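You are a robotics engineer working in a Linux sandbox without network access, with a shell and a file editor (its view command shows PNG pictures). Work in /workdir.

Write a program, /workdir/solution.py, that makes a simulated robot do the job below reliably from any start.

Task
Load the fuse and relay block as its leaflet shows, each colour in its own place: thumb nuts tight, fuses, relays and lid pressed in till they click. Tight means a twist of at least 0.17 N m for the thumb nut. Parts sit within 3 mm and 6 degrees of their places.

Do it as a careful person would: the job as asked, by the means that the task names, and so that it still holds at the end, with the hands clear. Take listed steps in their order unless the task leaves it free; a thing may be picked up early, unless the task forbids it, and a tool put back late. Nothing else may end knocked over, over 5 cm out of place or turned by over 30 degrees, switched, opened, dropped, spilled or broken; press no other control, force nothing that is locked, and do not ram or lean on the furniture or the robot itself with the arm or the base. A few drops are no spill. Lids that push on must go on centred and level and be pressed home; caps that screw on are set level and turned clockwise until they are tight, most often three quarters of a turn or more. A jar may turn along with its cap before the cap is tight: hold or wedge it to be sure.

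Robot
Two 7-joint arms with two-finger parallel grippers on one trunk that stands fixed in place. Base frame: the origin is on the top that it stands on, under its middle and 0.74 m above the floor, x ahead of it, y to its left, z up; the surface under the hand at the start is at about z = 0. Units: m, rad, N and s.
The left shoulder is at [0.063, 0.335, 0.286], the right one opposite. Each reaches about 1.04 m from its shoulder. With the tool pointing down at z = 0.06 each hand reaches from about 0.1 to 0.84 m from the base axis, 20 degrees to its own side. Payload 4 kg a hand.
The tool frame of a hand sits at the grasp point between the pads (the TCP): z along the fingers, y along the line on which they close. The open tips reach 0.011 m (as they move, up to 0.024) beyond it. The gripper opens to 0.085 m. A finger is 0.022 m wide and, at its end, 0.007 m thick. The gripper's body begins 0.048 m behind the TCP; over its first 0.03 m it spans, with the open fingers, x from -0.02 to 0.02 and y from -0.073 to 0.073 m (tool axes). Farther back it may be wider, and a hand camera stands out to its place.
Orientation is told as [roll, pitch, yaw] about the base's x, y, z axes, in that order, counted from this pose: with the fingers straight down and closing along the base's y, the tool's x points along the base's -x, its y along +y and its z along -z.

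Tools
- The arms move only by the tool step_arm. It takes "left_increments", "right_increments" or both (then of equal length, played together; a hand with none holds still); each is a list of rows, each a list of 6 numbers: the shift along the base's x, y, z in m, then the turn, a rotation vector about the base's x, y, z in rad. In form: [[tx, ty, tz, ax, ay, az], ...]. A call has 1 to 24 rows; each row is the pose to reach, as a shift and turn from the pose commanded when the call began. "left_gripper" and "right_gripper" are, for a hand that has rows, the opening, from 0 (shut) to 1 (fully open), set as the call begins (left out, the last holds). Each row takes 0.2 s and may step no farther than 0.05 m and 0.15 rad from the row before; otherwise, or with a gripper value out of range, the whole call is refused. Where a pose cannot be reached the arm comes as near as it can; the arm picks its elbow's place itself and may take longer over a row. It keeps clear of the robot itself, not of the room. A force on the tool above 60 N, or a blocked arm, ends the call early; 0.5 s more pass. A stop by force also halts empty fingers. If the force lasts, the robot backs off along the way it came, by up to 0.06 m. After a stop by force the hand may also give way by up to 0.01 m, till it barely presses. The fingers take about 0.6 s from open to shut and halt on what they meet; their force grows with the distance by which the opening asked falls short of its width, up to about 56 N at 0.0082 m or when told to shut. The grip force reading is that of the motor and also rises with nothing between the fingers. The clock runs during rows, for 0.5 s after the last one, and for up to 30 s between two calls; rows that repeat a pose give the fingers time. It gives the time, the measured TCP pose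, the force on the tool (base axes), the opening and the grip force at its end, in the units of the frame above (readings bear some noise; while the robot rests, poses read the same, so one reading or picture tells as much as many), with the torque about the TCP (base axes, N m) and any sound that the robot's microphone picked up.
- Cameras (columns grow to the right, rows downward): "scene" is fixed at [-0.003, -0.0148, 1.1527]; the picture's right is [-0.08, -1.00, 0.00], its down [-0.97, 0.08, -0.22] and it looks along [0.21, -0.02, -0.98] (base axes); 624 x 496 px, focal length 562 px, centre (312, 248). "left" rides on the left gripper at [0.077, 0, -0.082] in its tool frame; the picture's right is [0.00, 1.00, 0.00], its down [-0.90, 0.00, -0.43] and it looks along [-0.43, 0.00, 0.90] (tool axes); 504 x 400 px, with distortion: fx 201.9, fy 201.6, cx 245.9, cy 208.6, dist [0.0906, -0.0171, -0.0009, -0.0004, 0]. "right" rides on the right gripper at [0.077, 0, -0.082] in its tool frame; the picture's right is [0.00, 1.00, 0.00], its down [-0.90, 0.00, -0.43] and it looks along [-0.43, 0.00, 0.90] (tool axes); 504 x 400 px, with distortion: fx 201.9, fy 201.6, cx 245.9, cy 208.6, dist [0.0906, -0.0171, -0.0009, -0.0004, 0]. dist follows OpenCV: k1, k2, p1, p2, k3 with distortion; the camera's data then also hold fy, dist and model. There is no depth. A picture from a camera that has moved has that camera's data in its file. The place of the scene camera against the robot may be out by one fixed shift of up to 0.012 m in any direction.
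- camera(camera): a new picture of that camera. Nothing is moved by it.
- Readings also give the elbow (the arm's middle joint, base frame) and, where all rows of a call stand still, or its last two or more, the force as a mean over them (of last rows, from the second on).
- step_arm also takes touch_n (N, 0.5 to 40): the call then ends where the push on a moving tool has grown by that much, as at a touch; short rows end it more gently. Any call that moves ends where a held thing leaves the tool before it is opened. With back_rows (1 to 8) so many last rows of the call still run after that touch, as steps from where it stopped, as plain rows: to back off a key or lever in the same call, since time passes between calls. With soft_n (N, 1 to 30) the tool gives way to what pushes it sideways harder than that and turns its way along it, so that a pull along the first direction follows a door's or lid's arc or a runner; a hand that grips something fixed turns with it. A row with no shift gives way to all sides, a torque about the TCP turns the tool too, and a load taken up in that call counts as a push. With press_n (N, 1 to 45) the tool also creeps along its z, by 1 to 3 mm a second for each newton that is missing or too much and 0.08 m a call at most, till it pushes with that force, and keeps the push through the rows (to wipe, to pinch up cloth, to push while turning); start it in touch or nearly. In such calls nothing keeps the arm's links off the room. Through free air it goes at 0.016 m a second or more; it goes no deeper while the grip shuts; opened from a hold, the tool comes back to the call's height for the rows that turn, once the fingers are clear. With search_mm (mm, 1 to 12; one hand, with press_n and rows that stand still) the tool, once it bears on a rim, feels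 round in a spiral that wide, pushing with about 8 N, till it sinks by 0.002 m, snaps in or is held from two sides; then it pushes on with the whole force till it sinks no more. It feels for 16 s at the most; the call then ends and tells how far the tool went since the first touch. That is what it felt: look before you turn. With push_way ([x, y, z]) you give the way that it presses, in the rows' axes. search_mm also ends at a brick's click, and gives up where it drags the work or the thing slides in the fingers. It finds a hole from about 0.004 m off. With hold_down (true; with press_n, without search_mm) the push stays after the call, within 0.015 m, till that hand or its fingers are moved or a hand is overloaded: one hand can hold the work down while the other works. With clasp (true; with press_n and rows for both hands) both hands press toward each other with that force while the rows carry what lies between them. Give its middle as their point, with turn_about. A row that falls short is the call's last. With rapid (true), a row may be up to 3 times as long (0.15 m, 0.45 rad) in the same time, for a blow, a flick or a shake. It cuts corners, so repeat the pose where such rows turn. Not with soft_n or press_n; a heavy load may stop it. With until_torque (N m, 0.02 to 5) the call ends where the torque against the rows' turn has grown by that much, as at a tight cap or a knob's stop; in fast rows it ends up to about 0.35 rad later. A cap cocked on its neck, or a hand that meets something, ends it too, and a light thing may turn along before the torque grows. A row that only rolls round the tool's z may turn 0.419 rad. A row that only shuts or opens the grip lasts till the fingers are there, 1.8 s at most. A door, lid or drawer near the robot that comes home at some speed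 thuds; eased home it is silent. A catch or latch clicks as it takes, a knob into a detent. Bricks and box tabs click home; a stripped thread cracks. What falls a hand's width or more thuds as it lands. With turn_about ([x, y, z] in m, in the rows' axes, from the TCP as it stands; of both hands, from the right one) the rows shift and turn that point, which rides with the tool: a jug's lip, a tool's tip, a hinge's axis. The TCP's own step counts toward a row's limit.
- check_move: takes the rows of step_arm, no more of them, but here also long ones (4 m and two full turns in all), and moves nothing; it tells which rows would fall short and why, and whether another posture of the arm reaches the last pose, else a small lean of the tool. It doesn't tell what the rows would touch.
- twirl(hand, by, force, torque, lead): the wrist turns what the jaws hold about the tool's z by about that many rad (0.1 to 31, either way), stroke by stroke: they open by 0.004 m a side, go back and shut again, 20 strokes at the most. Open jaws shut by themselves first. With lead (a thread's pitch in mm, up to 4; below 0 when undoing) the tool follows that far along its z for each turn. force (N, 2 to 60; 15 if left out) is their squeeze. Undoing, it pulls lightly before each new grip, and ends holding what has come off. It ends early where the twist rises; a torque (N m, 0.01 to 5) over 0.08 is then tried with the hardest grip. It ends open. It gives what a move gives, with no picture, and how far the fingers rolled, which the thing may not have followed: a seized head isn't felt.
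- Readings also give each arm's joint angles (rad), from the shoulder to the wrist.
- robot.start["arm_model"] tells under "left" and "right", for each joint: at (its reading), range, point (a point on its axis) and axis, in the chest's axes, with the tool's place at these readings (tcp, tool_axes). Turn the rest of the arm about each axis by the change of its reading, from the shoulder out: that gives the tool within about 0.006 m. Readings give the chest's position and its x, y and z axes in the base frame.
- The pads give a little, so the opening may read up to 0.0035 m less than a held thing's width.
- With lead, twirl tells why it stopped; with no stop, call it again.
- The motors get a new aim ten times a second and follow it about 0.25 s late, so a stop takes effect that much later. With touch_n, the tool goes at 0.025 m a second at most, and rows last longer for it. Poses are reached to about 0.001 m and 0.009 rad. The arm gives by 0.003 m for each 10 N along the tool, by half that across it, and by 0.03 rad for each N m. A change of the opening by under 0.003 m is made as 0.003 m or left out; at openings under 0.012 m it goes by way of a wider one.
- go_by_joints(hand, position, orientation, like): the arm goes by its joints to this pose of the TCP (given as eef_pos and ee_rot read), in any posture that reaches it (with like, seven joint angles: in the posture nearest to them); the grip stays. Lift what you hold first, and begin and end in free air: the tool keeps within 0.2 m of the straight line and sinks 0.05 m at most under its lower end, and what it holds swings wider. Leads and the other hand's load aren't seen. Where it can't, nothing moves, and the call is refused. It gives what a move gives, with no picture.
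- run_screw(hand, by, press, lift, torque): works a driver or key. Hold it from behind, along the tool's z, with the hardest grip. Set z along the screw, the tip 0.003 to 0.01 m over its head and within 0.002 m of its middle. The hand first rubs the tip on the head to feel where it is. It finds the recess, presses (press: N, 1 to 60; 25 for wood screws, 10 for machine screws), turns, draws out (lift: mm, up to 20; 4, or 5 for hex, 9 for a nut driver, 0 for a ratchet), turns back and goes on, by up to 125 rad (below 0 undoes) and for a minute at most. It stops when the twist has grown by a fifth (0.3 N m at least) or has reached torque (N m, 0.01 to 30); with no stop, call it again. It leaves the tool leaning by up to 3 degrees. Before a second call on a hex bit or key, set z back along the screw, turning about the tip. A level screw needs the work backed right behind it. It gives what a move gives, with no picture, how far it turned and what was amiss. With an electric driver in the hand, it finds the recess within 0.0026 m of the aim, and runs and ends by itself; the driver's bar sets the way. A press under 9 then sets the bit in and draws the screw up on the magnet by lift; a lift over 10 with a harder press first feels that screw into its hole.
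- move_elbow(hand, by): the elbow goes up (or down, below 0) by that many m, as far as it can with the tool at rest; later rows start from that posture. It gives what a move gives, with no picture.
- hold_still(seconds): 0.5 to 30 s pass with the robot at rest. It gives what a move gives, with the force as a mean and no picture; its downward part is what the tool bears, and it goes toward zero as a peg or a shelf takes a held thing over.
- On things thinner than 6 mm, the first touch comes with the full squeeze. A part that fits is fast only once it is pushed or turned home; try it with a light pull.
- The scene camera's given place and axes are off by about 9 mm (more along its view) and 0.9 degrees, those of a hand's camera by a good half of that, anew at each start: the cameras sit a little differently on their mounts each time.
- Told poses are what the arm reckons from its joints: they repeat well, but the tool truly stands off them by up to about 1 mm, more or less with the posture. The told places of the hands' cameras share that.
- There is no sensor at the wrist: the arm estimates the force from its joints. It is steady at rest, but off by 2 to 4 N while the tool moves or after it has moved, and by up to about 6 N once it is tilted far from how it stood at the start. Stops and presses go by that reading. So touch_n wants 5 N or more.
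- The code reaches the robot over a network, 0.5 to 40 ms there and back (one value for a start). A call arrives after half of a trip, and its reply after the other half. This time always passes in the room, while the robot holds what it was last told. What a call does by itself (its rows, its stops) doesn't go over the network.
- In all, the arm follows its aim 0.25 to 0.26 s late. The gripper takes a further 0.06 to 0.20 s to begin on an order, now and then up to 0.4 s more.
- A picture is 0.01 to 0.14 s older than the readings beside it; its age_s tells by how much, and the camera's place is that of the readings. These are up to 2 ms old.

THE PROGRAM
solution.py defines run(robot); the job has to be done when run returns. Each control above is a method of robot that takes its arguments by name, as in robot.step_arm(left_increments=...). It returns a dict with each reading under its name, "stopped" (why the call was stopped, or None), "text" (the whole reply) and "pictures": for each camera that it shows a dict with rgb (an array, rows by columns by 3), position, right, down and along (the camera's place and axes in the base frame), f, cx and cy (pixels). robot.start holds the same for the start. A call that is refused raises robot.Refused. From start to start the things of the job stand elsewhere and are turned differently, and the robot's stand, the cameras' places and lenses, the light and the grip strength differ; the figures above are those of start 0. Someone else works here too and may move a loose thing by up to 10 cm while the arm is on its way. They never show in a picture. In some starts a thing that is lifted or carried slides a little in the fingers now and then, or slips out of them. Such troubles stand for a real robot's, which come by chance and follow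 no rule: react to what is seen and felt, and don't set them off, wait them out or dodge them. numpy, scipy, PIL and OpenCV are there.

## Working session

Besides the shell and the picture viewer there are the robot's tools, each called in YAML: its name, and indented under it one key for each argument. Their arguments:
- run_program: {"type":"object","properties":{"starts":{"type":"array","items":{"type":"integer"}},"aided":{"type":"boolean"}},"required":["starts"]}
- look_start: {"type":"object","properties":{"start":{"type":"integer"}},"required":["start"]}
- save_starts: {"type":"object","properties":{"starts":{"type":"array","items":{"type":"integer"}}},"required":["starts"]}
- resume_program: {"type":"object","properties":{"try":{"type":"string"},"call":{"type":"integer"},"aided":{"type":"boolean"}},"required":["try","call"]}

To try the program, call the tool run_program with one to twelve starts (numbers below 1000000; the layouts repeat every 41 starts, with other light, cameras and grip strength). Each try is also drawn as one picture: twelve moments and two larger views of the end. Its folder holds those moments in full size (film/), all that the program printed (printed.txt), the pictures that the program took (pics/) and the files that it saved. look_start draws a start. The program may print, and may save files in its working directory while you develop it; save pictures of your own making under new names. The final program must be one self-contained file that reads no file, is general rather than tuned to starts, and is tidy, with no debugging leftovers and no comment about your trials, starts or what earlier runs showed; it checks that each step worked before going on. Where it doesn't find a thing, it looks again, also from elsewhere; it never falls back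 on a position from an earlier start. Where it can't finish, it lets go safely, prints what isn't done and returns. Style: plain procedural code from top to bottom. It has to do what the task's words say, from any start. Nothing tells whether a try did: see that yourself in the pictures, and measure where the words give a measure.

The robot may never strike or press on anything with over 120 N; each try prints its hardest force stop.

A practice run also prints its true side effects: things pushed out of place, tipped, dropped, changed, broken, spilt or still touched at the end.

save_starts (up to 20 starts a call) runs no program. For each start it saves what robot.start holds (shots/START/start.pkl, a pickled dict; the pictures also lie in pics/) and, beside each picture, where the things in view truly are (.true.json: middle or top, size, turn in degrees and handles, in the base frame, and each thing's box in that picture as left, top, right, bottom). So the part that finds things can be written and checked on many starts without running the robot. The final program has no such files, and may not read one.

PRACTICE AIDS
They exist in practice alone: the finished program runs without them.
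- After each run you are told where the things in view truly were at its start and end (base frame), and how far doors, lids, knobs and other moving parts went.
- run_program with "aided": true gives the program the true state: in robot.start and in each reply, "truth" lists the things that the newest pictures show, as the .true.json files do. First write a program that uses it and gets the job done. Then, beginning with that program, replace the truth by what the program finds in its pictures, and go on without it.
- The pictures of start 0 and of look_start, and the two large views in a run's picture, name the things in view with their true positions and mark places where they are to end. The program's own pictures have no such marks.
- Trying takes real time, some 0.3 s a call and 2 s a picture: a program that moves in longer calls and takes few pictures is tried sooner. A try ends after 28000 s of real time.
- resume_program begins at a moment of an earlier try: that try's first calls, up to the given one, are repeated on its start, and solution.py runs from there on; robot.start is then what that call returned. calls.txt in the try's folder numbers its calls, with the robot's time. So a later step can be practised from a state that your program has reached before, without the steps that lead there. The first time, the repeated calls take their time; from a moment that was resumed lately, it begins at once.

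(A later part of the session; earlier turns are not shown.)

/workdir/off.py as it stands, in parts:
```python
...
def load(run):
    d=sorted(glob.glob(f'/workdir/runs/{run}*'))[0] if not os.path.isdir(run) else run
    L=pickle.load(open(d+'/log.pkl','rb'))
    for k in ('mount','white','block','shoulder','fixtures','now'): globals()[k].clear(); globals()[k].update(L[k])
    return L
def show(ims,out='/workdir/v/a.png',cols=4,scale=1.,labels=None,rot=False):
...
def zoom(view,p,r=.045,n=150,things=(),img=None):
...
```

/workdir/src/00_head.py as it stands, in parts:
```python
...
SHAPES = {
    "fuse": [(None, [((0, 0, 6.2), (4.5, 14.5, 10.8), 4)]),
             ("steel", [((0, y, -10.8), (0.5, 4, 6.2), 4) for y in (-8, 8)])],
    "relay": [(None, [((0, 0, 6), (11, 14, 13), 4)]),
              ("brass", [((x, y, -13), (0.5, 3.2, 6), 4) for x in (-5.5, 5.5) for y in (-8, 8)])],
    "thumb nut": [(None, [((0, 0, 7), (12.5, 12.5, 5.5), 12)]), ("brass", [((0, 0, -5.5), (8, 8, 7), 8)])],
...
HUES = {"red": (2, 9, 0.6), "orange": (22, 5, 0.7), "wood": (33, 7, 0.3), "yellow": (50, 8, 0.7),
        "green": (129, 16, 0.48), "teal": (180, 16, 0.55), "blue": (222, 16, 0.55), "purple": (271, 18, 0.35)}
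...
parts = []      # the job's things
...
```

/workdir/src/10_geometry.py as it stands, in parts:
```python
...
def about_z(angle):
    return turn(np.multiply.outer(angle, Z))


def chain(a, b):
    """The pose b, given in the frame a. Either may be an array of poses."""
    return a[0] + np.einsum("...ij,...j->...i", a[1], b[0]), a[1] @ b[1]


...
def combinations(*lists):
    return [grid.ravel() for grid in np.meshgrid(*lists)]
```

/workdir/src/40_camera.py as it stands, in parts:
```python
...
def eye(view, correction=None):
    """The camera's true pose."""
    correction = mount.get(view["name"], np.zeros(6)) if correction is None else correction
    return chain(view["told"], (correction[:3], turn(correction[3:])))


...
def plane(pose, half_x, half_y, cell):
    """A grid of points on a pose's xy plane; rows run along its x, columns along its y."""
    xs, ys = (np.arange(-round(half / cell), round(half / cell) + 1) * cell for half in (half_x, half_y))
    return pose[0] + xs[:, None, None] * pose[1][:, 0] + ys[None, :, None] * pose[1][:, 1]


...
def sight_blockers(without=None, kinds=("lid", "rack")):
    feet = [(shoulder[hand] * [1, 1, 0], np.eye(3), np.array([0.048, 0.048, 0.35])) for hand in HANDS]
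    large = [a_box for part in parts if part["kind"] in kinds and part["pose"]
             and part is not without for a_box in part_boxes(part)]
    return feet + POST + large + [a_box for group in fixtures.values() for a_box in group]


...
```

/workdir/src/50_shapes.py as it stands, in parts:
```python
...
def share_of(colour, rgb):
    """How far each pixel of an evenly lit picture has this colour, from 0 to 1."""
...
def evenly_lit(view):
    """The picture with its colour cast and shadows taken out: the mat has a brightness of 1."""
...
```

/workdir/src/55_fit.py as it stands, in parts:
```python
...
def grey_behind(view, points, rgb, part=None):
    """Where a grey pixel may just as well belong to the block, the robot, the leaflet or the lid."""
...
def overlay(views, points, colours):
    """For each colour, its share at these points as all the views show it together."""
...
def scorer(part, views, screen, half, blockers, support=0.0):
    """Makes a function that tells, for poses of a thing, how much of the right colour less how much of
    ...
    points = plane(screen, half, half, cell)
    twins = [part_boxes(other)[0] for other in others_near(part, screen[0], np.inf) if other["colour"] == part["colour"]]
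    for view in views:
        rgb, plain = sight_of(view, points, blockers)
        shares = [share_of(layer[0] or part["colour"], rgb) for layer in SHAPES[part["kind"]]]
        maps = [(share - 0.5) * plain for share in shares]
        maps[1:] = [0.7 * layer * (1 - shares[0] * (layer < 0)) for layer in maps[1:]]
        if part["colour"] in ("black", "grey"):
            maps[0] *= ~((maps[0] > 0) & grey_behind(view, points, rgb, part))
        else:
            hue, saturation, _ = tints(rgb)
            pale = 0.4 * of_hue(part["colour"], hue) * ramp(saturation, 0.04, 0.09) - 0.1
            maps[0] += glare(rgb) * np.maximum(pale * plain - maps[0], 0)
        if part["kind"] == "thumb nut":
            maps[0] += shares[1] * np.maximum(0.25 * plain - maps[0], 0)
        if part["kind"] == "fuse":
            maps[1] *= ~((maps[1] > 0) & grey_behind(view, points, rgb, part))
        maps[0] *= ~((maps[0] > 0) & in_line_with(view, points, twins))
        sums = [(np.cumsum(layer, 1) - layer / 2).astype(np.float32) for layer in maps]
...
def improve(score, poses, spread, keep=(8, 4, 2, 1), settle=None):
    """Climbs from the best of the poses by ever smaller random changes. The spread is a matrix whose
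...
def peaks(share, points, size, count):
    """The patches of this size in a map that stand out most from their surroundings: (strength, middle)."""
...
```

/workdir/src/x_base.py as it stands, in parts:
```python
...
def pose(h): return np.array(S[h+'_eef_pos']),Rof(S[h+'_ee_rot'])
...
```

```bash
cd /workdir; cat src/80_fitting.py src/90_run.py; cat src/x_lid.py src/x_log.py src/x_res.py src/x_run.py lid.sh res.sh an.sh build.sh
```

```text
# ---------------------------------------------------------------- fitting things into the block

def seat_pose(frame, place_in_block, height, flip=0.0):
    x, y, yaw = place_in_block
    return chain(frame, (np.array([x, y, height]), about_z(yaw + flip)))


def push(robot, hand, home):
    """Presses down ever harder, giving way sideways so that nothing jams, till something has
    snapped in with the tool at the height given. Tells whether it has."""
    for force in (15, 24, 32, 39, 45, None):
        if force:
            step(robot, hand, np.zeros((10, 6)), press_n=force, soft_n=2)
        else:
            step(robot, hand, np.outer(np.arange(1, 4) * -0.001, [0, 0, 1, 0, 0, 0]))
        proud = tool_pose(hand)[0][2] - home
        if now["snapped"] and abs(proud) < 0.003:
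            return True
        if now["stopped"] or proud < -0.003:
            break
    return False


def ease_off(robot, hand):
    """Takes the push off the tool."""
    for _ in range(4):
        force = now[hand + "_contact_force"][2]
        if force > 5:
            step(robot, hand, [[0, 0, force / 3200, 0, 0, 0]])


def press_in(robot, hand, part, home):
    """Presses a fuse or relay that stands in its pocket home with the shut fingertips, if need be
    with the other hand too. Tells whether it has snapped in."""
    top = home[0] + (part_outline(part["kind"])[:, 2].max() + tip_reach(0) - 0.001) * Z
    for hand in (hand, OTHER[hand], hand):
        tools = np.array([top] * 2), home[1] @ about_z(np.array([0, np.pi])) @ TOOL_DOWN
        cost = strain(hand, tools) + 0.2 * length(turn_of(tools[1] @ tool_pose(hand)[1].T))
        goal = pick_out(tools, cost.argmin())
        if np.isfinite(cost.min()) and reach_out(robot, hand, shifted(goal, 0.03 * Z), 0.0, goal):
            proud = lower(robot, hand, shifted(goal, -0.004 * Z)) - 0.004
            stands = now["stopped"] and (-0.002 if now["snapped"] else 0.002) < proud < 0.011
            done = stands and push(robot, hand, top[2])
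            ease_off(robot, hand)
            rise(robot, hand, 0.03)
            if done or not stands:
                return bool(done)
    return False


def tighten(robot, hand, height):
    """Runs the held thumb nut down its stud till, after two turns or more, the twist has twice risen to the torque
    asked. Each round begins at this height, which keeps the fingertips off the main fuse. Tells whether it is tight."""
    start, wide = tool_pose(hand)[0] * [1, 1, 0] + height * Z, held[hand]["width"] + 0.012
    rolled = stops = misses = 0
    for _ in range(12):
        rolled += note(robot.twirl(hand=hand, by=12, force=15, torque=NUT_TORQUE, lead=NUT_PITCH_MM)).get("fingers rolled", 0)
        stops = stops + 1 if rolled > 4 * np.pi and "rose to the torque" in (now["stopped"] or "") else 0
        misses = misses + 1 if opening(hand) < 0.012 else 0
        if stops == 2 or misses == 3:
            break
        if misses:
            set_fingers(robot, hand, wide)
        lower(robot, hand, (start, tool_pose(hand)[1]))
    return stops == 2


def feel_way_in(robot, hand, goal):
    """Lowers the held thing into its place, feeling round where it bears on a rim. Pins are pushed on
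    into their contacts, and a nut is let centre itself on its stud. Tells whether the thing is in."""
    kind = held[hand]["part"]["kind"]

    def short():
        return tool_pose(hand)[0][2] - goal[0][2]

    def settle():
        if kind == "thumb nut":
            step(robot, hand, np.zeros((6, 6)), press_n=7, soft_n=2)
        elif kind in PLUGS and 0.0015 < short() < 0.008:
            go_straight(robot, hand, shifted(tool_pose(hand), -(short() + 0.004) * Z), pace=0.0015, touch_n=13)

    if lower(robot, hand, shifted(goal, (ENTRY[kind] + 0.006) * Z)) > 0.002:
        return False
    lower(robot, hand, goal, 0.0015)
    settle()
    if short() > (0.0022 if kind == "thumb nut" else 0.003):
        step(robot, hand, np.zeros((2, 6)), press_n=9, search_mm=4, push_way=[0, 0, -1])
        settle()
    return short() < 0.0035


def set_in(robot, hand, place_in_block, flip):
    """Takes the held thing to its place in the block and makes it fast there. Tells whether it is."""
    part = held[hand]["part"]
    kind = part["kind"]
    home = seat_pose(block[hand], place_in_block, HOME_Z[kind], flip)
    pressed = chain(home, invert(held[hand]["pose"]))
    goal, height = shifted(pressed, (LET_GO_Z[kind] - HOME_Z[kind]) * Z), HOVER + (0.02 if kind == "lid" else 0)
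    if not carry(robot, hand, goal, height):
        return False
    now["snapped"] = False
    if not feel_way_in(robot, hand, goal):
        setbacks.append((hand, goal))
        ease_off(robot, hand)
        rise(robot, hand, height)
        still_held(robot, hand)
        return False
    if not still_held(robot, hand):
        return False
    done = kind != "lid" or push(robot, hand, pressed[0][2])
    ease_off(robot, hand)
    if kind == "thumb nut":
        done = tighten(robot, hand, goal[0][2])
    let_go(robot, hand, 0.0035)
    if kind in PLUGS:
        done = press_in(robot, hand, part, home)
    if done:
        part.update(pose=home, done=True)
    else:
        lose(part, home[0], dropped=True)
    return done


def fit_one(robot, kind, colour, place_in_block):
    """Fits a thing of this kind and colour at this place. Tells whether it is fast there."""
    seat = seat_pose(block["left"], place_in_block, LET_GO_Z[kind])
    good = grips(kind)["value"].max() - (4.2 if kind == "fuse" else 2.2)
    setbacks.clear()
    for _ in range(40):
        loose = [part for part in parts if (part["kind"], part["colour"]) == (kind, colour) and not part["done"]]
        for part in loose:
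            if not part["pose"] and ("near" in part or not any(other["pose"] for other in loose)):
                look_for(robot, part)
        options = [(part, direct_plans(part, seat)) for part in loose if part["pose"]]
        if not options:
            continue
        part, plans = max(options, key=lambda option: (option[1][0]["value"] if option[1] else -9) - option[0]["tries"]
                          + 20 * (option[0]["laid_out"] or option[0]["dropped"]))
        part["tries"] += 1
        if part["tries"] == 1 and kind != "lid" and may_lean(part, part["pose"]):
            look_closer(robot, part)
            continue
        if hard_to_read(part):
            plans = []
        if (not plans or plans[0]["value"] < good - 1.5 * part["laid_out"]) and lay_out(robot, part, seat):
            continue
        if not plans:
            if not nudge(robot, part):
                make_room(robot, part)
        elif take(robot, part, plans[0]):
            if set_in(robot, plans[0]["hand"], place_in_block, plans[0]["turn"]):
                return True
            if plans[0]["hand"] in held:
                put_aside(robot, plans[0]["hand"])
    return False


def make_room(robot, part):
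    """Moves the nearest loose neighbour of a thing that can't be got at; without one, the thing is seen afresh."""
    others = [other for other in parts if other is not part and other["pose"] and not other["done"]
              and other["kind"] != "rack" and length(other["pose"][0] - part["pose"][0]) < 0.06 + spread_for(other["kind"])[0]]
    for other in sorted(others, key=lambda other: length(other["pose"][0] - part["pose"][0])):
        if lay_out(robot, other, seat_pose(block["left"], (0, 0, 0), LET_GO_Z[other["kind"]] + 0.06)):
            return
    lose(part, part["pose"][0])
# ---------------------------------------------------------------- the job

def add_parts(sorts):
    added = [{"kind": kind, "colour": colour, "pose": None, "tries": 0, "dropped": False, "laid_out": False, "done": False}
             for kind, colour in sorts]
    parts.extend(added)
    return added


def find_and_calibrate(robot):
    """Finds the block and calibrates both hands' cameras on it. Gives the pictures taken, or None."""
    views = [view_of(name, picture) for name, picture in robot.start["pictures"].items()]
    fixtures["unseen"] = [box(flat_pose(0.75, 0, 0), (0, 0, 0), (0.25, 0.8, 0.15))]
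    for hand in HANDS:
        park(robot, hand)
    guess = find_block(views + [snap(robot, "scene")])
    if guess is None:
        guess = find_block(survey(robot, 0.3 * X, (0.15, 0.4), 0.02))
    if guess is None:
        return None
    del fixtures["unseen"]
    set_block_boxes(guess)
    set_leaflet_boxes(usual_board(guess))
    fixtures["wall"] = [box(guess, (0.57, 0, 0), (0.1, 1, 1))]
    views = []
    for hand in HANDS:
        taken = calibrate(robot, hand, guess) or calibrate(robot, hand, guess)
        park(robot, hand)
        if not taken:
            return None
        views += taken
    rotation = Rotation.from_matrix([block[hand][1] for hand in HANDS]).mean().as_matrix()
    block.update({hand: (block[hand][0], rotation) for hand in HANDS})
    set_block_boxes(block["left"])
    return views


def take_stock(robot, views):
    """Finds racks, lid, leaflet and parts. Gives the leaflet's colours, or None."""
    middle = block["left"][0] + 0.025 * X
    views = views + survey(robot, middle, (0.36, 0.66), 0.006)
    board = find_leaflet(views)
    for kind, colour, count in (("rack", "wood", 2), ("lid", "grey", 1)):
        search(add_parts([(kind, colour)] * count), views, middle, (0.39, 0.59), SEARCH_HEIGHTS[kind])
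    small = ([("main fuse", "orange")] + [("thumb nut", "red")] * 2 + [("fuse", colour) for colour in FUSE_COLOURS * 2]
             + [("relay", colour) for colour in RELAY_COLOURS * 2])
    search(add_parts(small), views, middle, (0.39, 0.59))
    return read_leaflet(robot, board)


def load_block(robot):
    """Goes through the leaflet's steps, striking each off the list of what is undone."""
    views = find_and_calibrate(robot)
    colours = views and take_stock(robot, views)
    if not colours:
        print("The leaflet could not be read." if views else "The block was not found.")
        return
    steps = ([("main fuse", "orange", (*np.mean(STUDS, 0), np.pi / 2))] + [("thumb nut", "red", (*stud, 0)) for stud in STUDS]
             + [("fuse", colour, (*pocket, np.pi / 2)) for colour, pocket in zip(colours, FUSE_POCKETS)]
             + [("relay", colour, (*pocket, 0)) for colour, pocket in zip(colours[len(FUSE_POCKETS):], RELAY_POCKETS)]
             + [("lid", "grey", (0, 0, np.pi / 2))])
    undone[:] = [f"{colour} {kind}" for kind, colour, _ in steps]
    for kind, colour, place_in_block in steps:
        if not fit_one(robot, kind, colour, place_in_block):
            return
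        undone.pop(0)


def withdraw(robot):
    """Lays down whatever the hands still hold, and takes them away."""
    for hand in list(held):
        put_aside(robot, hand)
    for hand in HANDS:
        park(robot, hand)


def run(robot):
    for state in (now, shoulder, mount, white, block, fixtures, parts, setbacks, held):
        state.clear()
    undone[:] = ["the whole job"]
    note(robot.start)
    for hand in HANDS:
        points = robot.start["arm_model"][hand]["point"]
        shoulder[hand] = np.array([*points[0][:2], points[1][2]]) + robot.start["chest position"]
    for stage in (load_block, withdraw):
        try:
            stage(robot)
        except robot.Refused as refusal:
            print("The robot refused a move:", refusal)
    print("Not done: " + ", ".join(undone) if undone else "The block is loaded and its lid is on.")
def run(robot):
    t=time.process_time(); L=restore('/workdir/runs/023_start14/log.pkl',700); note(robot.start); robot=Counted(robot)
    try:
        lid=[p for p in parts if p['kind']=='lid'][0]; pl=(0,0,np.pi/2); seat=seat_pose(block['left'],pl,.0735)
        plan=direct_plans(lid,seat)[0]; hand=plan['hand']; take(robot,lid,plan)
        goal=shifted(chain(seat_pose(block[hand],pl,.0735,plan['turn']),invert(held[hand]['pose'])),.06*Z)
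        path,pace=find_route(robot,hand,goal,opening(hand))
        k=int(np.argmax(length((path[0]-goal[0])[:,:2])<190/1e3+1e-4))
        follow(robot,hand,pick_out(path,slice(0,k+1)),pace=pace)
        T('drop at',mm(tool_pose(hand)[0]),mm(goal[0]),turn_of(tool_pose(hand)[1]@goal[1].T))
        set_fingers(robot,hand,.03,3); R(hand); now[hand+'_gripper_width']=0.; still_held(robot,hand); now[hand+'_gripper_width']=.03
        if ''=='go':
            fit_one(robot,'lid','grey',pl); withdraw(robot)
        else:
            near=lid['near']*[1,1,0]+.1*Z
            close_ups(robot,near,6,(.26,.31))
            park(robot,hand); snap(robot,'scene')
            T([t for v in LOG for t in v['truth'] or [] if 'lid' in t['name']][-1:])
    except Exception: T(traceback.format_exc()); print('CRASH')
    T('cpu',time.process_time()-t); dump()
import pickle, time, traceback
LOG=[]; _out=open('trace.txt','w'); TAG=['']; SNAPS=[]; FAILS=[]
def _f(x):
    if isinstance(x,np.ndarray): return np.round(x,3).tolist()
    if isinstance(x,(float,np.floating)): return round(float(x),4)
    return x
def T(*a): print('[%.0f c%d]'%(now.get('time',0),CALLS[0]),*[_f(x) for x in a],file=_out,flush=True)
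def mm(x): return (np.asarray(x)*1e3).round(1).tolist()
CALLS=[0]; LASTFILL=[0]
import copy
def state(): return copy.deepcopy(dict(mount=mount,white=white,block=block,shoulder=shoulder,fixtures=fixtures,parts=parts,held=held,now={k:v for k,v in now.items() if k not in('pictures',)}))
_snap=snap
def snap(robot,name):
    r=robot.camera(camera=name); v=view_of(name,r['pictures'][name]); v['truth']=r.get('truth'); v['tag']=TAG[0]; v['time']=now['time']; v['q']=now.get(name+'_joint angles')
    v['state']=copy.deepcopy(dict(parts=parts,held=held)); LOG.append({k:x for k,x in v.items()}); return v
def dump(**extra):
    pickle.dump(dict(views=LOG,snaps=SNAPS,fails=FAILS,**state(),**extra),open('log.pkl','wb'))
def restore(path,call=None):
    L=pickle.load(open(path,'rb'))
    S=L if call is None else [s for c,s in L['snaps'] if c==call][-1]
    for k in ('mount','white','block','shoulder','fixtures','held'): globals()[k].clear(); globals()[k].update(S.get(k,{}))
    parts[:]=[dict(dict(done=False,laid_out=False),**p) for p in S.get('parts',[])]; CALLS[0]=call or 0
    return L
def R(h,label=''):
    t=now['text'].replace('the force on the tool changed by as much as was asked','TOUCH').split('; the commanded pose')[0]; i=[l for l in t.split('\n') if not any(l.startswith(p) for p in ('left_','right_','time','chest','left joints','right joints','stops so'))]
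    T(label,'p',mm(now[h+'_eef_pos']),'F',now[h+'_contact_force'],'w',mm(now[h+'_gripper_width']),'|',' '.join(i)[:300])
def wrapfn(name,after=None,before=None):
    f=globals()[name]
    def g(*a,**k):
        b=before(*a,**k) if before else None
        r=f(*a,**k)
        if after: after(r,b,*a,**k)
        return r
    globals()[name]=g
def true_near(view,kind,p):
    c=[t for t in view.get('truth') or [] if t['name']=={'fuse':'maxi fuse','relay':'plug-in relay','lid':'fuse block lid'}.get(kind,kind)]
    if not c: return ''
    t=min(c,key=lambda t:length(p-t['centre']))
    return 'true-bel %s tilt %s yaw %s'%(mm(t['centre']-p),t['tilt'],t['yaw'])
def pname(p): return p['colour']+' '+p['kind']
def pdesc(pose): return '%s up%s'%(mm(pose[0]),pose[1][2].round(2).tolist()) if pose else None
def arm_can_follow(robot,hand,path):
    rows = rows_for(tool_pose(hand), path)
    keep = np.unique(np.linspace(len(rows) - 1, 0, 24, endpoint=False).round().astype(int))
    try: reply = robot.check_move(**{hand + "_increments": rows[keep].tolist()})
    except robot.Refused as e: T('    refused',e); return False
    bad=any("fall short" in name for name in reply)
    if bad: T('    short',hand,path[0][-1],arm_terms(hand,pick_out(path,-1)).round(2),reply['text'][:200].replace('\n',' '))
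    return not bad
wrapfn('travel',lambda r,b,robot,hand,goal,*a,**k: r or FAILS.append((state(),hand,goal,a)) or T('   !travel failed',hand,goal[0],now['stopped'],np.round(now[hand+'_joint angles'],2)))
wrapfn('unwind',lambda r,b,robot,hand: T('    unwind',hand,b,np.round(now[hand+'_joint angles'],2)),lambda robot,hand: np.round(now[hand+'_joint angles'],2))
wrapfn('step',lambda r,b,robot,hand,rows,*a,**k: (r['stopped'] or ('heard' in r['text'] and 'heard: snap' not in r['text']) or 'search_mm' in k) and R(hand,'      step'))
def _tag(name):
    def b(*a,**k): TAG[0]=name
    return b
for _n in ('calibrate','survey','read_leaflet','close_ups','take','set_down','set_in'): wrapfn(_n,None,_tag({'calibrate':'cal','read_leaflet':'leaflet'}.get(_n,_n)))
def _fo(robot,kind,colour,pl): SNAPS.append((CALLS[0],state())); T('==',colour,kind,mm(pl[:2]))
wrapfn('fit_one',lambda r,b,*a: r or T('!! FAILED'),_fo)
wrapfn('take_stock',lambda r,b,*a: (T(r),[T('  ',pname(p),pdesc(p['pose']),p.get('fill')) for p in parts]))
wrapfn('take',lambda r,b,robot,part,plan: r or T('  !take failed'),lambda robot,part,plan: T('  take',plan['hand'],'stage' if 'spot' in plan else 'direct',pdesc(part['pose']),'v%.1f w%.0f gap%.0f tilt%.0f'%(plan['value'],plan['width']*1e3,plan['gap']*1e3,np.degrees(np.arccos(np.clip(-tools_for(part['pose'],plan)[1][2,2],-1,1))))))
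wrapfn('refit',lambda r,b,part,view,guess: (guess is part['pose'] or r[1]>LASTFILL[0]+.05) and (LASTFILL.__setitem__(0,r[1]) or 1) and T('    refit',mm(r[0][0]-part['pose'][0]),'%.1fdeg fill %.2f'%(np.degrees(gap_between(r[0],part['pose'])[1]),r[1]),true_near(view,part['kind'],r[0][0])))
wrapfn('lose',lambda r,b,part,near,dropped=False: T('  !lost',pname(part),mm(near),dropped))
wrapfn('look_for',lambda r,b,robot,part: T('  looked for',pname(part),pdesc(part['pose']),part.get('fill'),part['pose'] and true_near(LOG[-1],part['kind'],part['pose'][0])))
wrapfn('set_down',lambda r,b,robot,hand,spot: T('    set down',r,mm(spot[0]),b['pose'] and mm(b['pose'][0]-spot[0])),lambda robot,hand,spot: held[hand]['part'])
wrapfn('look_closer',lambda r,b,robot,part: T('  closer',pdesc(part['pose']),true_near(LOG[-1],part['kind'],part['pose'][0])))
wrapfn('put_aside',None,lambda *a: T('  !put aside'))
wrapfn('make_room',None,lambda *a: T('  !make room'))
def _bs(robot,hand,goal):
    w=chain(tool_pose(hand),held[hand]['pose'])
    T('    held: seen',[0,0,0],'0mrad',true_near(dict(truth=now.get('truth')),held[hand]['part']['kind'],w[0]))
wrapfn('feel_way_in',None,_bs)
wrapfn('feel_way_in',lambda r,b,robot,hand,goal: T('    in' if r else '  !not in',mm(tool_pose(hand)[0]-goal[0])))
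wrapfn('tighten',lambda r,b,robot,hand,*a: (R(hand,'    tight True' if r else '  !not tight')))
wrapfn('push',lambda r,b,robot,hand,home: T('    push' if r else '  !push failed','from',mm(b[0][2]-home),'to',mm(tool_pose(hand)[0][2]-home),'F',now[hand+'_contact_force'],'drift',mm(tool_pose(hand)[0]-b[0])[:2],round(float(gap_between(b,tool_pose(hand))[1]),3)),lambda robot,hand,home: tool_pose(hand))
wrapfn('nudge_plan',lambda r,b,part: T('  !nudge',pname(part),pdesc(part['pose']),r and (r[0],mm(r[1][0]),r[1][1][:,2].round(2).tolist(),mm(r[2]))))
class Counted:
    def __init__(s,r): s.r=r; s.start=r.start; s.Refused=r.Refused
    def __getattr__(s,n):
        f=getattr(s.r,n)
        def g(**k):
            CALLS[0]+=1; r=f(**k)
            if n=='twirl': T('      twirl',r.get('fingers rolled'),mm(r[k['hand']+'_eef_pos']),r['stopped'],r[k['hand']+'_wrist_torque'])
            return r
        return g
def run(robot):
    t=time.process_time(); L=restore('/workdir/runs/023_start9/log.pkl',260); note(robot.start); robot=Counted(robot)
    colours='green blue red yellow red green yellow blue black purple purple teal teal black'.split()
    steps = ([("main fuse", "orange", (*np.mean(STUDS, 0), np.pi / 2))] + [("thumb nut", "red", (*stud, 0)) for stud in STUDS]
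             + [("fuse", colour, (*pocket, np.pi / 2)) for colour, pocket in zip(colours, FUSE_POCKETS)]
             + [("relay", colour, (*pocket, 0)) for colour, pocket in zip(colours[len(FUSE_POCKETS):], RELAY_POCKETS)]
             + [("lid", "grey", (0, 0, np.pi / 2))])
    k=sum(p['done'] for p in parts)
    try:
        for s in steps[k:k+1]:
            if not fit_one(robot,*s): break
        withdraw(robot)
    except Exception: T(traceback.format_exc()); print('CRASH')
    T('cpu',time.process_time()-t); dump()
_run=run
def run(robot):
    t=time.process_time()
    try: _run(Counted(robot))
    except Exception: T(traceback.format_exc()); print('CRASH')
    T('cpu',time.process_time()-t); dump()
#!/bin/bash
# lid.sh RUN CALL GAP_MM [go]: drop the lid when it is GAP_MM (level) from its place
cat > src/x_lid.py <<F
def run(robot):
    t=time.process_time(); L=restore('/workdir/runs/$1/log.pkl',$2); note(robot.start); robot=Counted(robot)
    try:
        lid=[p for p in parts if p['kind']=='lid'][0]; pl=(0,0,np.pi/2); seat=seat_pose(block['left'],pl,.0735)
        plan=direct_plans(lid,seat)[0]; hand=plan['hand']; take(robot,lid,plan)
        goal=shifted(chain(seat_pose(block[hand],pl,.0735,plan['turn']),invert(held[hand]['pose'])),.06*Z)
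        path,pace=find_route(robot,hand,goal,opening(hand))
        k=int(np.argmax(length((path[0]-goal[0])[:,:2])<$3/1e3+1e-4))
        follow(robot,hand,pick_out(path,slice(0,k+1)),pace=pace)
        T('drop at',mm(tool_pose(hand)[0]),mm(goal[0]),turn_of(tool_pose(hand)[1]@goal[1].T))
        set_fingers(robot,hand,.03,3); R(hand); now[hand+'_gripper_width']=0.; still_held(robot,hand); now[hand+'_gripper_width']=.03
        if '$4'=='go':
            fit_one(robot,'lid','grey',pl); withdraw(robot)
        else:
            near=lid['near']*[1,1,0]+.1*Z
            close_ups(robot,near,6,(.26,.31))
            park(robot,hand); snap(robot,'scene')
            T([t for v in LOG for t in v['truth'] or [] if 'lid' in t['name']][-1:])
    except Exception: T(traceback.format_exc()); print('CRASH')
    T('cpu',time.process_time()-t); dump()
F
./build.sh src/90_run.py src/x_log.py src/x_lid.py
#!/bin/bash
# res.sh RUNDIR CALL NSTEPS : debug build that resumes at a logged fit_one and does NSTEPS steps
cat > src/x_res.py <<F
def run(robot):
    t=time.process_time(); L=restore('/workdir/$1/log.pkl',$2); note(robot.start); robot=Counted(robot)
    colours='green blue red yellow red green yellow blue black purple purple teal teal black'.split()
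    steps = ([("main fuse", "orange", (*np.mean(STUDS, 0), np.pi / 2))] + [("thumb nut", "red", (*stud, 0)) for stud in STUDS]
             + [("fuse", colour, (*pocket, np.pi / 2)) for colour, pocket in zip(colours, FUSE_POCKETS)]
             + [("relay", colour, (*pocket, 0)) for colour, pocket in zip(colours[len(FUSE_POCKETS):], RELAY_POCKETS)]
             + [("lid", "grey", (0, 0, np.pi / 2))])
    k=sum(p['done'] for p in parts)
    try:
        for s in steps[k:k+$3]:
            if not fit_one(robot,*s): break
        withdraw(robot)
    except Exception: T(traceback.format_exc()); print('CRASH')
    T('cpu',time.process_time()-t); dump()
F
./build.sh src/90_run.py src/x_log.py src/x_res.py
#!/bin/bash
# anomalies with the step they belong to
for d in "$@"; do echo "#### $d"; awk '/==/{h=$0; next} /!|unwind|refused|Trace|Error|short|limit|left the tool|thud|crack|looked|closer/{ if(h!=""){print h; h=""}; print }' $d/trace.txt | cut -c1-${W:-190} | head -${N:-40}; done
#!/bin/bash
cd /workdir; { for f in src/[0-8]*.py; do cat $f; echo; echo; done; cat ${@:-src/90_run.py}; } > solution.py; python3 -m py_compile solution.py
```

```bash
cd /workdir; cat off.py; for r in 028 029 030; do echo $r; cat runs/${r}_start14/trace.txt | cut -c1-400 | tail -12; done; cat t34.py
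```

```text
import glob,pickle,sys,os,time,numpy as np,cv2
np.set_printoptions(precision=2,suppress=True,linewidth=170)
for f in sorted(glob.glob('/workdir/src/[0-8]*.py')): exec(compile(open(f).read(),f,'exec'),globals())
def load(run):
    d=sorted(glob.glob(f'/workdir/runs/{run}*'))[0] if not os.path.isdir(run) else run
    L=pickle.load(open(d+'/log.pkl','rb'))
    for k in ('mount','white','block','shoulder','fixtures','now'): globals()[k].clear(); globals()[k].update(L[k])
    return L
def show(ims,out='/workdir/v/a.png',cols=4,scale=1.,labels=None,rot=False):
    o=[]
    for k,im in enumerate(ims):
        im=np.ascontiguousarray((im[::-1,::-1] if rot else im)[...,::-1]) if im.ndim==3 else cv2.cvtColor(np.clip(im,0,255).astype(np.uint8),cv2.COLOR_GRAY2BGR)
        if scale!=1: im=cv2.resize(im,None,fx=scale,fy=scale,interpolation=cv2.INTER_CUBIC if scale>1 else cv2.INTER_AREA)
        cv2.putText(im,str(labels[k] if labels else k),(3,12),0,0.42,(0,255,255),1); o.append(im)
    h=max(i.shape[0] for i in o);w=max(i.shape[1] for i in o); cols=min(cols,len(o))
    M=np.zeros(((len(o)+cols-1)//cols*h,cols*w,3),np.uint8)
    for k,i in enumerate(o): M[k//cols*h:k//cols*h+i.shape[0],k%cols*w:k%cols*w+i.shape[1]]=i
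    cv2.imwrite(out,M)
def truth_of(L):
    o={}
    for v in L['views']:
        for t in v.get('truth') or []: o[(t['name'],tuple(t['centre']))]=t
    return list(o.values())
NM={'fuse':'maxi fuse','relay':'plug-in relay','lid':'fuse block lid'}
def zoom(view,p,r=.045,n=150,things=(),img=None):
    px=project(view,np.array([p]))[0]; k=r/length(eye(view)[0]-p)*202*1.1; s=n/2/k
    M=np.array([[s,0,n/2-px[0]*s],[0,s,n/2-px[1]*s]])
    im=cv2.warpAffine(view['rgb'] if img is None else img,M,(n,n),flags=cv2.INTER_CUBIC); o=im.copy()
    for kind,pose in things:
        for pts,edges,_ in meshes(kind):
            q=np.clip((project(view,place(pose,pts))-px)*s+n/2,-1e4,1e4)
            for a,b in edges: cv2.line(o,tuple((q[a]*16).astype(int)),tuple((q[b]*16).astype(int)),(255,255,255),1,cv2.LINE_AA,4)
    return cv2.addWeighted(im,.55,o,.45,0)
028
[1579 c700]   take left direct [421.1, 439.0, 36.0] up[0.0, 0.0, 1.0] v3.0 w14 gap8 tilt0
[1583 c703]     refit [-2.4, -3.9, 0.0] 0.3deg fill 0.70 
[1594 c710] drop at [394.6, 158.5, 249.6] [324.6, 60.2, 176.6] [-0.002, 0.003, 0.177]
[1596 c711]  p [394.6, 158.7, 249.6] F [0.7, 1.0, 0.8] w 30.0 | 
[1596 c711]   !lost grey lid [394.6, 158.7, 249.6] True
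[1631 c735] []
[1631 c735] cpu 0.6496
029
[1583 c703]     refit [-3.0, -3.3, 0.0] 0.3deg fill 0.70 
[1594 c710] drop at [349.9, 88.1, 249.3] [325.5, 60.2, 177.3] [-0.002, -0.002, 0.053]
[1596 c711]       step p [350.0, 88.2, 249.8] F [0.8, 0.8, -0.2] w 30.0 | heard: thud
[1596 c711]  p [350.0, 88.2, 249.8] F [0.8, 0.8, -0.2] w 30.0 | heard: thud
[1596 c711]   !lost grey lid [350.0, 88.2, 249.8] True
[1629 c735] Traceback (most recent call last):
  File "solution.py", line 2010, in run
    T([t for v in LOG for t in v['truth'] if 'lid' in t['name']][-1:])
                               ~^^^^^^^^^
TypeError: 'NoneType' object is not iterable

[1629 c735] cpu 0.6113
030
[1579 c700]   take left direct [421.1, 439.0, 36.0] up[0.0, 0.0, 1.0] v3.0 w14 gap8 tilt0
[1583 c703]     refit [-2.9, -3.4, 0.0] 0.3deg fill 0.70 true-bel [-0.2, 2.4, 0.0] tilt 0 yaw 124.0
[1594 c710] drop at [418.8, 218.4, 250.1] [324.2, 60.2, 177.0] [0.001, -0.004, 0.273]
[1596 c711]  p [418.8, 218.4, 250.1] F [0.5, 0.1, 0.4] w 30.0 | 
[1596 c711]   !lost grey lid [418.8, 218.4, 250.1] True
[1635 c736] [{'name': 'fuse block lid', 'centre': [0.42, 0.191, 0.071], 'size': [0.242, 0.162, 0.072], 'yaw': 111.0, 'tilt': 29, 'foot_top_z': [0.0, 0.142]}]
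[1635 c736] cpu 0.5921
exec(open('off.py').read())
ims=[]
for r in sys.argv[1:]:
    L=load(r); ims+=[v['rgb'] for v in L['views']][1:5]
show(ims,cols=4,scale=.7)
```

```bash
cd /workdir; cat > t35.py <<'E'
exec(open('off.py').read())
ims=[]
for r in ['028','029','030']:
    L=load(r); vs=[v for v in L['views'] if v['name']!='scene']
    for v in [vs[0],vs[1],vs[3]]:
        e=evenly_lit(v); ims+=[v['rgb'],np.clip(share_of('dark',e)*255,0,255)]
show(ims,cols=6,scale=.55)
E
python3 t35.py
```

```text
(no output)
```

View /workdir/v/a.png

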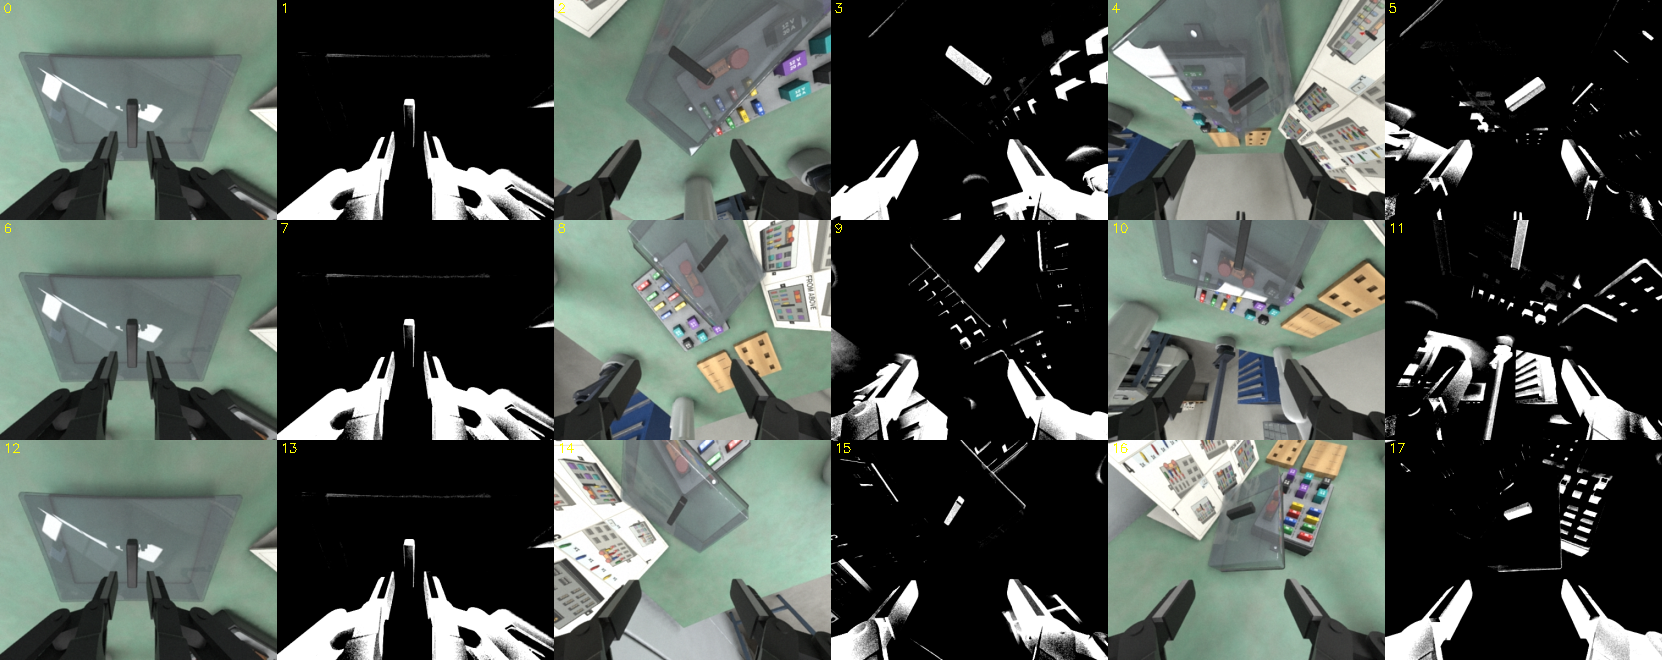

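```bash
cd /workdir; cat ed.py; cat > t36.py <<'E'
exec(open('off.py').read())
SHAPES["handle"]=[("dark", [((0,0,0),(7,35,10),4)])]
def handle_fit(views, near):
    grids=[plane((near*[1,1,0]+h*Z,np.eye(3)),0.16,0.16,0.003) for h in np.arange(0.06,0.15,0.02)]
    spots=sorted([pk for pts in grids for pk in peaks(overlay(views,pts,["dark"])["dark"],pts,0.015,3)],key=lambda p:-p[0])
    fits=[]
    for s,spot in spots[:8]:
        score=scorer({"kind":"handle","colour":"dark"},views,(spot,np.eye(3)),0.09,sight_blockers())
        yaw,along=combinations(np.arange(12)*np.pi/12,[-.02,0,.02])
        poses=spot+along[:,None]*(about_z(yaw)@Y),about_z(yaw)
        r=improve(score,poses,np.diag([.004,.004,.006,.15,.15,.1]),(8,4,2,1,1))
        fits.append(r); print('  ',round(s,2),spot.round(3),r[0][0].round(4),r[0][1][:,2].round(2),round(r[1]*1e6),round(r[2],2))
    return max(fits,key=lambda f:f[1])
ims=[]
for r in ['028','029','030']:
    L=load(r); vs=[v for v in L['views'] if v['name']!='scene'][1:]
    parts[:]=L['parts']; lid=[p for p in parts if p['kind']=='lid'][0]
    for sub in (vs[:3],vs[3:6],vs):
        t=time.time(); pose,s,fill=handle_fit(sub,lid['near']); pose=chain(pose,(-0.026*Z,np.eye(3)))
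        print(r,len(sub),pose[0].round(4),'tilt',np.degrees(np.arccos(pose[1][2,2])).round(1),'yaw',np.degrees(np.arctan2(pose[1][1,0],pose[1][0,0])).round(1),round(fill,2),round(time.time()-t,1))
        ims+=[zoom(v,pose[0],.17,260,[('lid',pose)]) for v in vs[:2]]
show(ims,cols=6)
E
python3 t36.py | grep -v '^  '
```

```text
def sub(f,a,b):
    f='/workdir/src/'+[n for n in __import__('os').listdir('/workdir/src') if n.startswith(f)][0]
    s=open(f).read(); assert s.count(a)==1,(f,s.count(a),a); open(f,'w').write(s.replace(a,b))
def fn(f,name,new):
    """replace a whole top-level function"""
    import re
    f='/workdir/src/'+[n for n in __import__('os').listdir('/workdir/src') if n.startswith(f)][0]
    s=open(f).read(); m=re.search(r'^def '+name+r'\(.*?(?=^\n\n\S|\Z)',s,re.S|re.M); assert m,name
    open(f,'w').write(s[:m.start()]+new.strip('\n')+'\n'+s[m.end():])Traceback (most recent call last):
  File "/workdir/t36.py", line 19, in <module>
    t=time.time(); pose,s,fill=handle_fit(sub,lid['near']); pose=chain(pose,(-0.026*Z,np.eye(3)))
                               ~~~~~~~~~~^^^^^^^^^^^^^^^^^
  File "/workdir/t36.py", line 8, in handle_fit
    score=scorer({"kind":"handle","colour":"dark"},views,(spot,np.eye(3)),0.09,sight_blockers())
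  File "/workdir/src/55_fit.py", line 88, in scorer
    pale = 0.4 * of_hue(part["colour"], hue) * ramp(saturation, 0.04, 0.09) - 0.1
                 ~~~~~~^^^^^^^^^^^^^^^^^^^^^
  File "/workdir/src/50_shapes.py", line 53, in of_hue
    middle, spread, _ = HUES[colour]
                        ~~~~^^^^^^^^
KeyError: 'dark'
```

View /workdir/v/a.png

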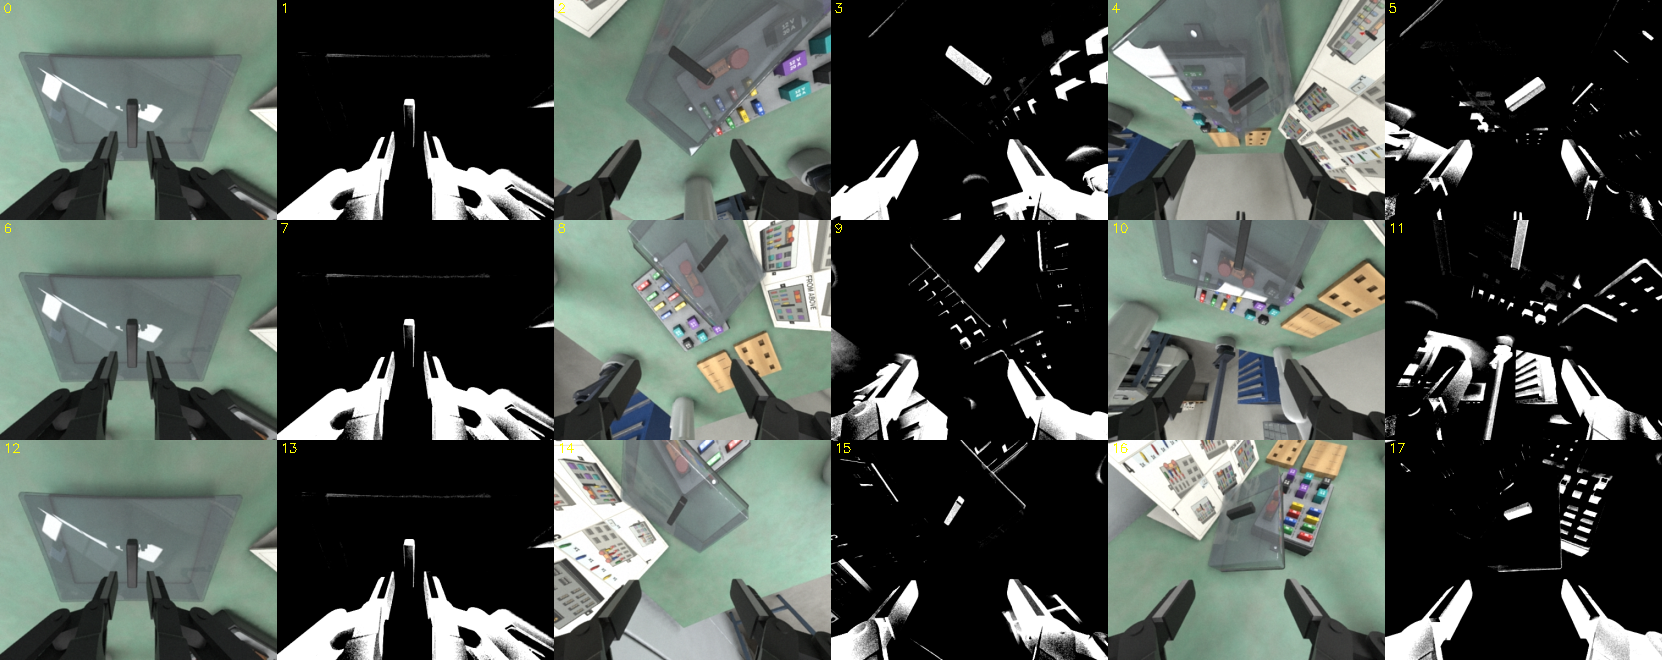

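```bash
cd /workdir; python3 - <<'E'
from ed import *
sub('55','''            maps[0] *= ~((maps[0] > 0) & grey_behind(view, points, rgb, part))
        else:
''','''            maps[0] *= ~((maps[0] > 0) & grey_behind(view, points, rgb, part))
        if part["colour"] in HUES:
''')
E
python3 t36.py | grep -v '^  '
```

```text
028 3 [0.28 0.01 0.04] tilt 31.8 yaw 178.5 0.22 0.3
028 3 [ 0.23 -0.02  0.1 ] tilt 24.7 yaw -179.6 0.23 0.3
028 6 [0.4  0.14 0.06] tilt 26.5 yaw 116.2 0.47 0.6
029 3 [0.42 0.13 0.06] tilt 22.3 yaw 105.1 0.46 0.3
029 3 [0.42 0.13 0.06] tilt 27.2 yaw 102.0 0.48 0.3
029 6 [0.42 0.12 0.06] tilt 24.9 yaw 105.2 0.47 0.6
030 3 [0.42 0.19 0.07] tilt 25.8 yaw 116.3 0.44 0.3
030 3 [0.42 0.19 0.07] tilt 33.2 yaw 109.0 0.55 0.3
030 6 [0.42 0.19 0.07] tilt 32.3 yaw 110.9 0.47 0.7
```

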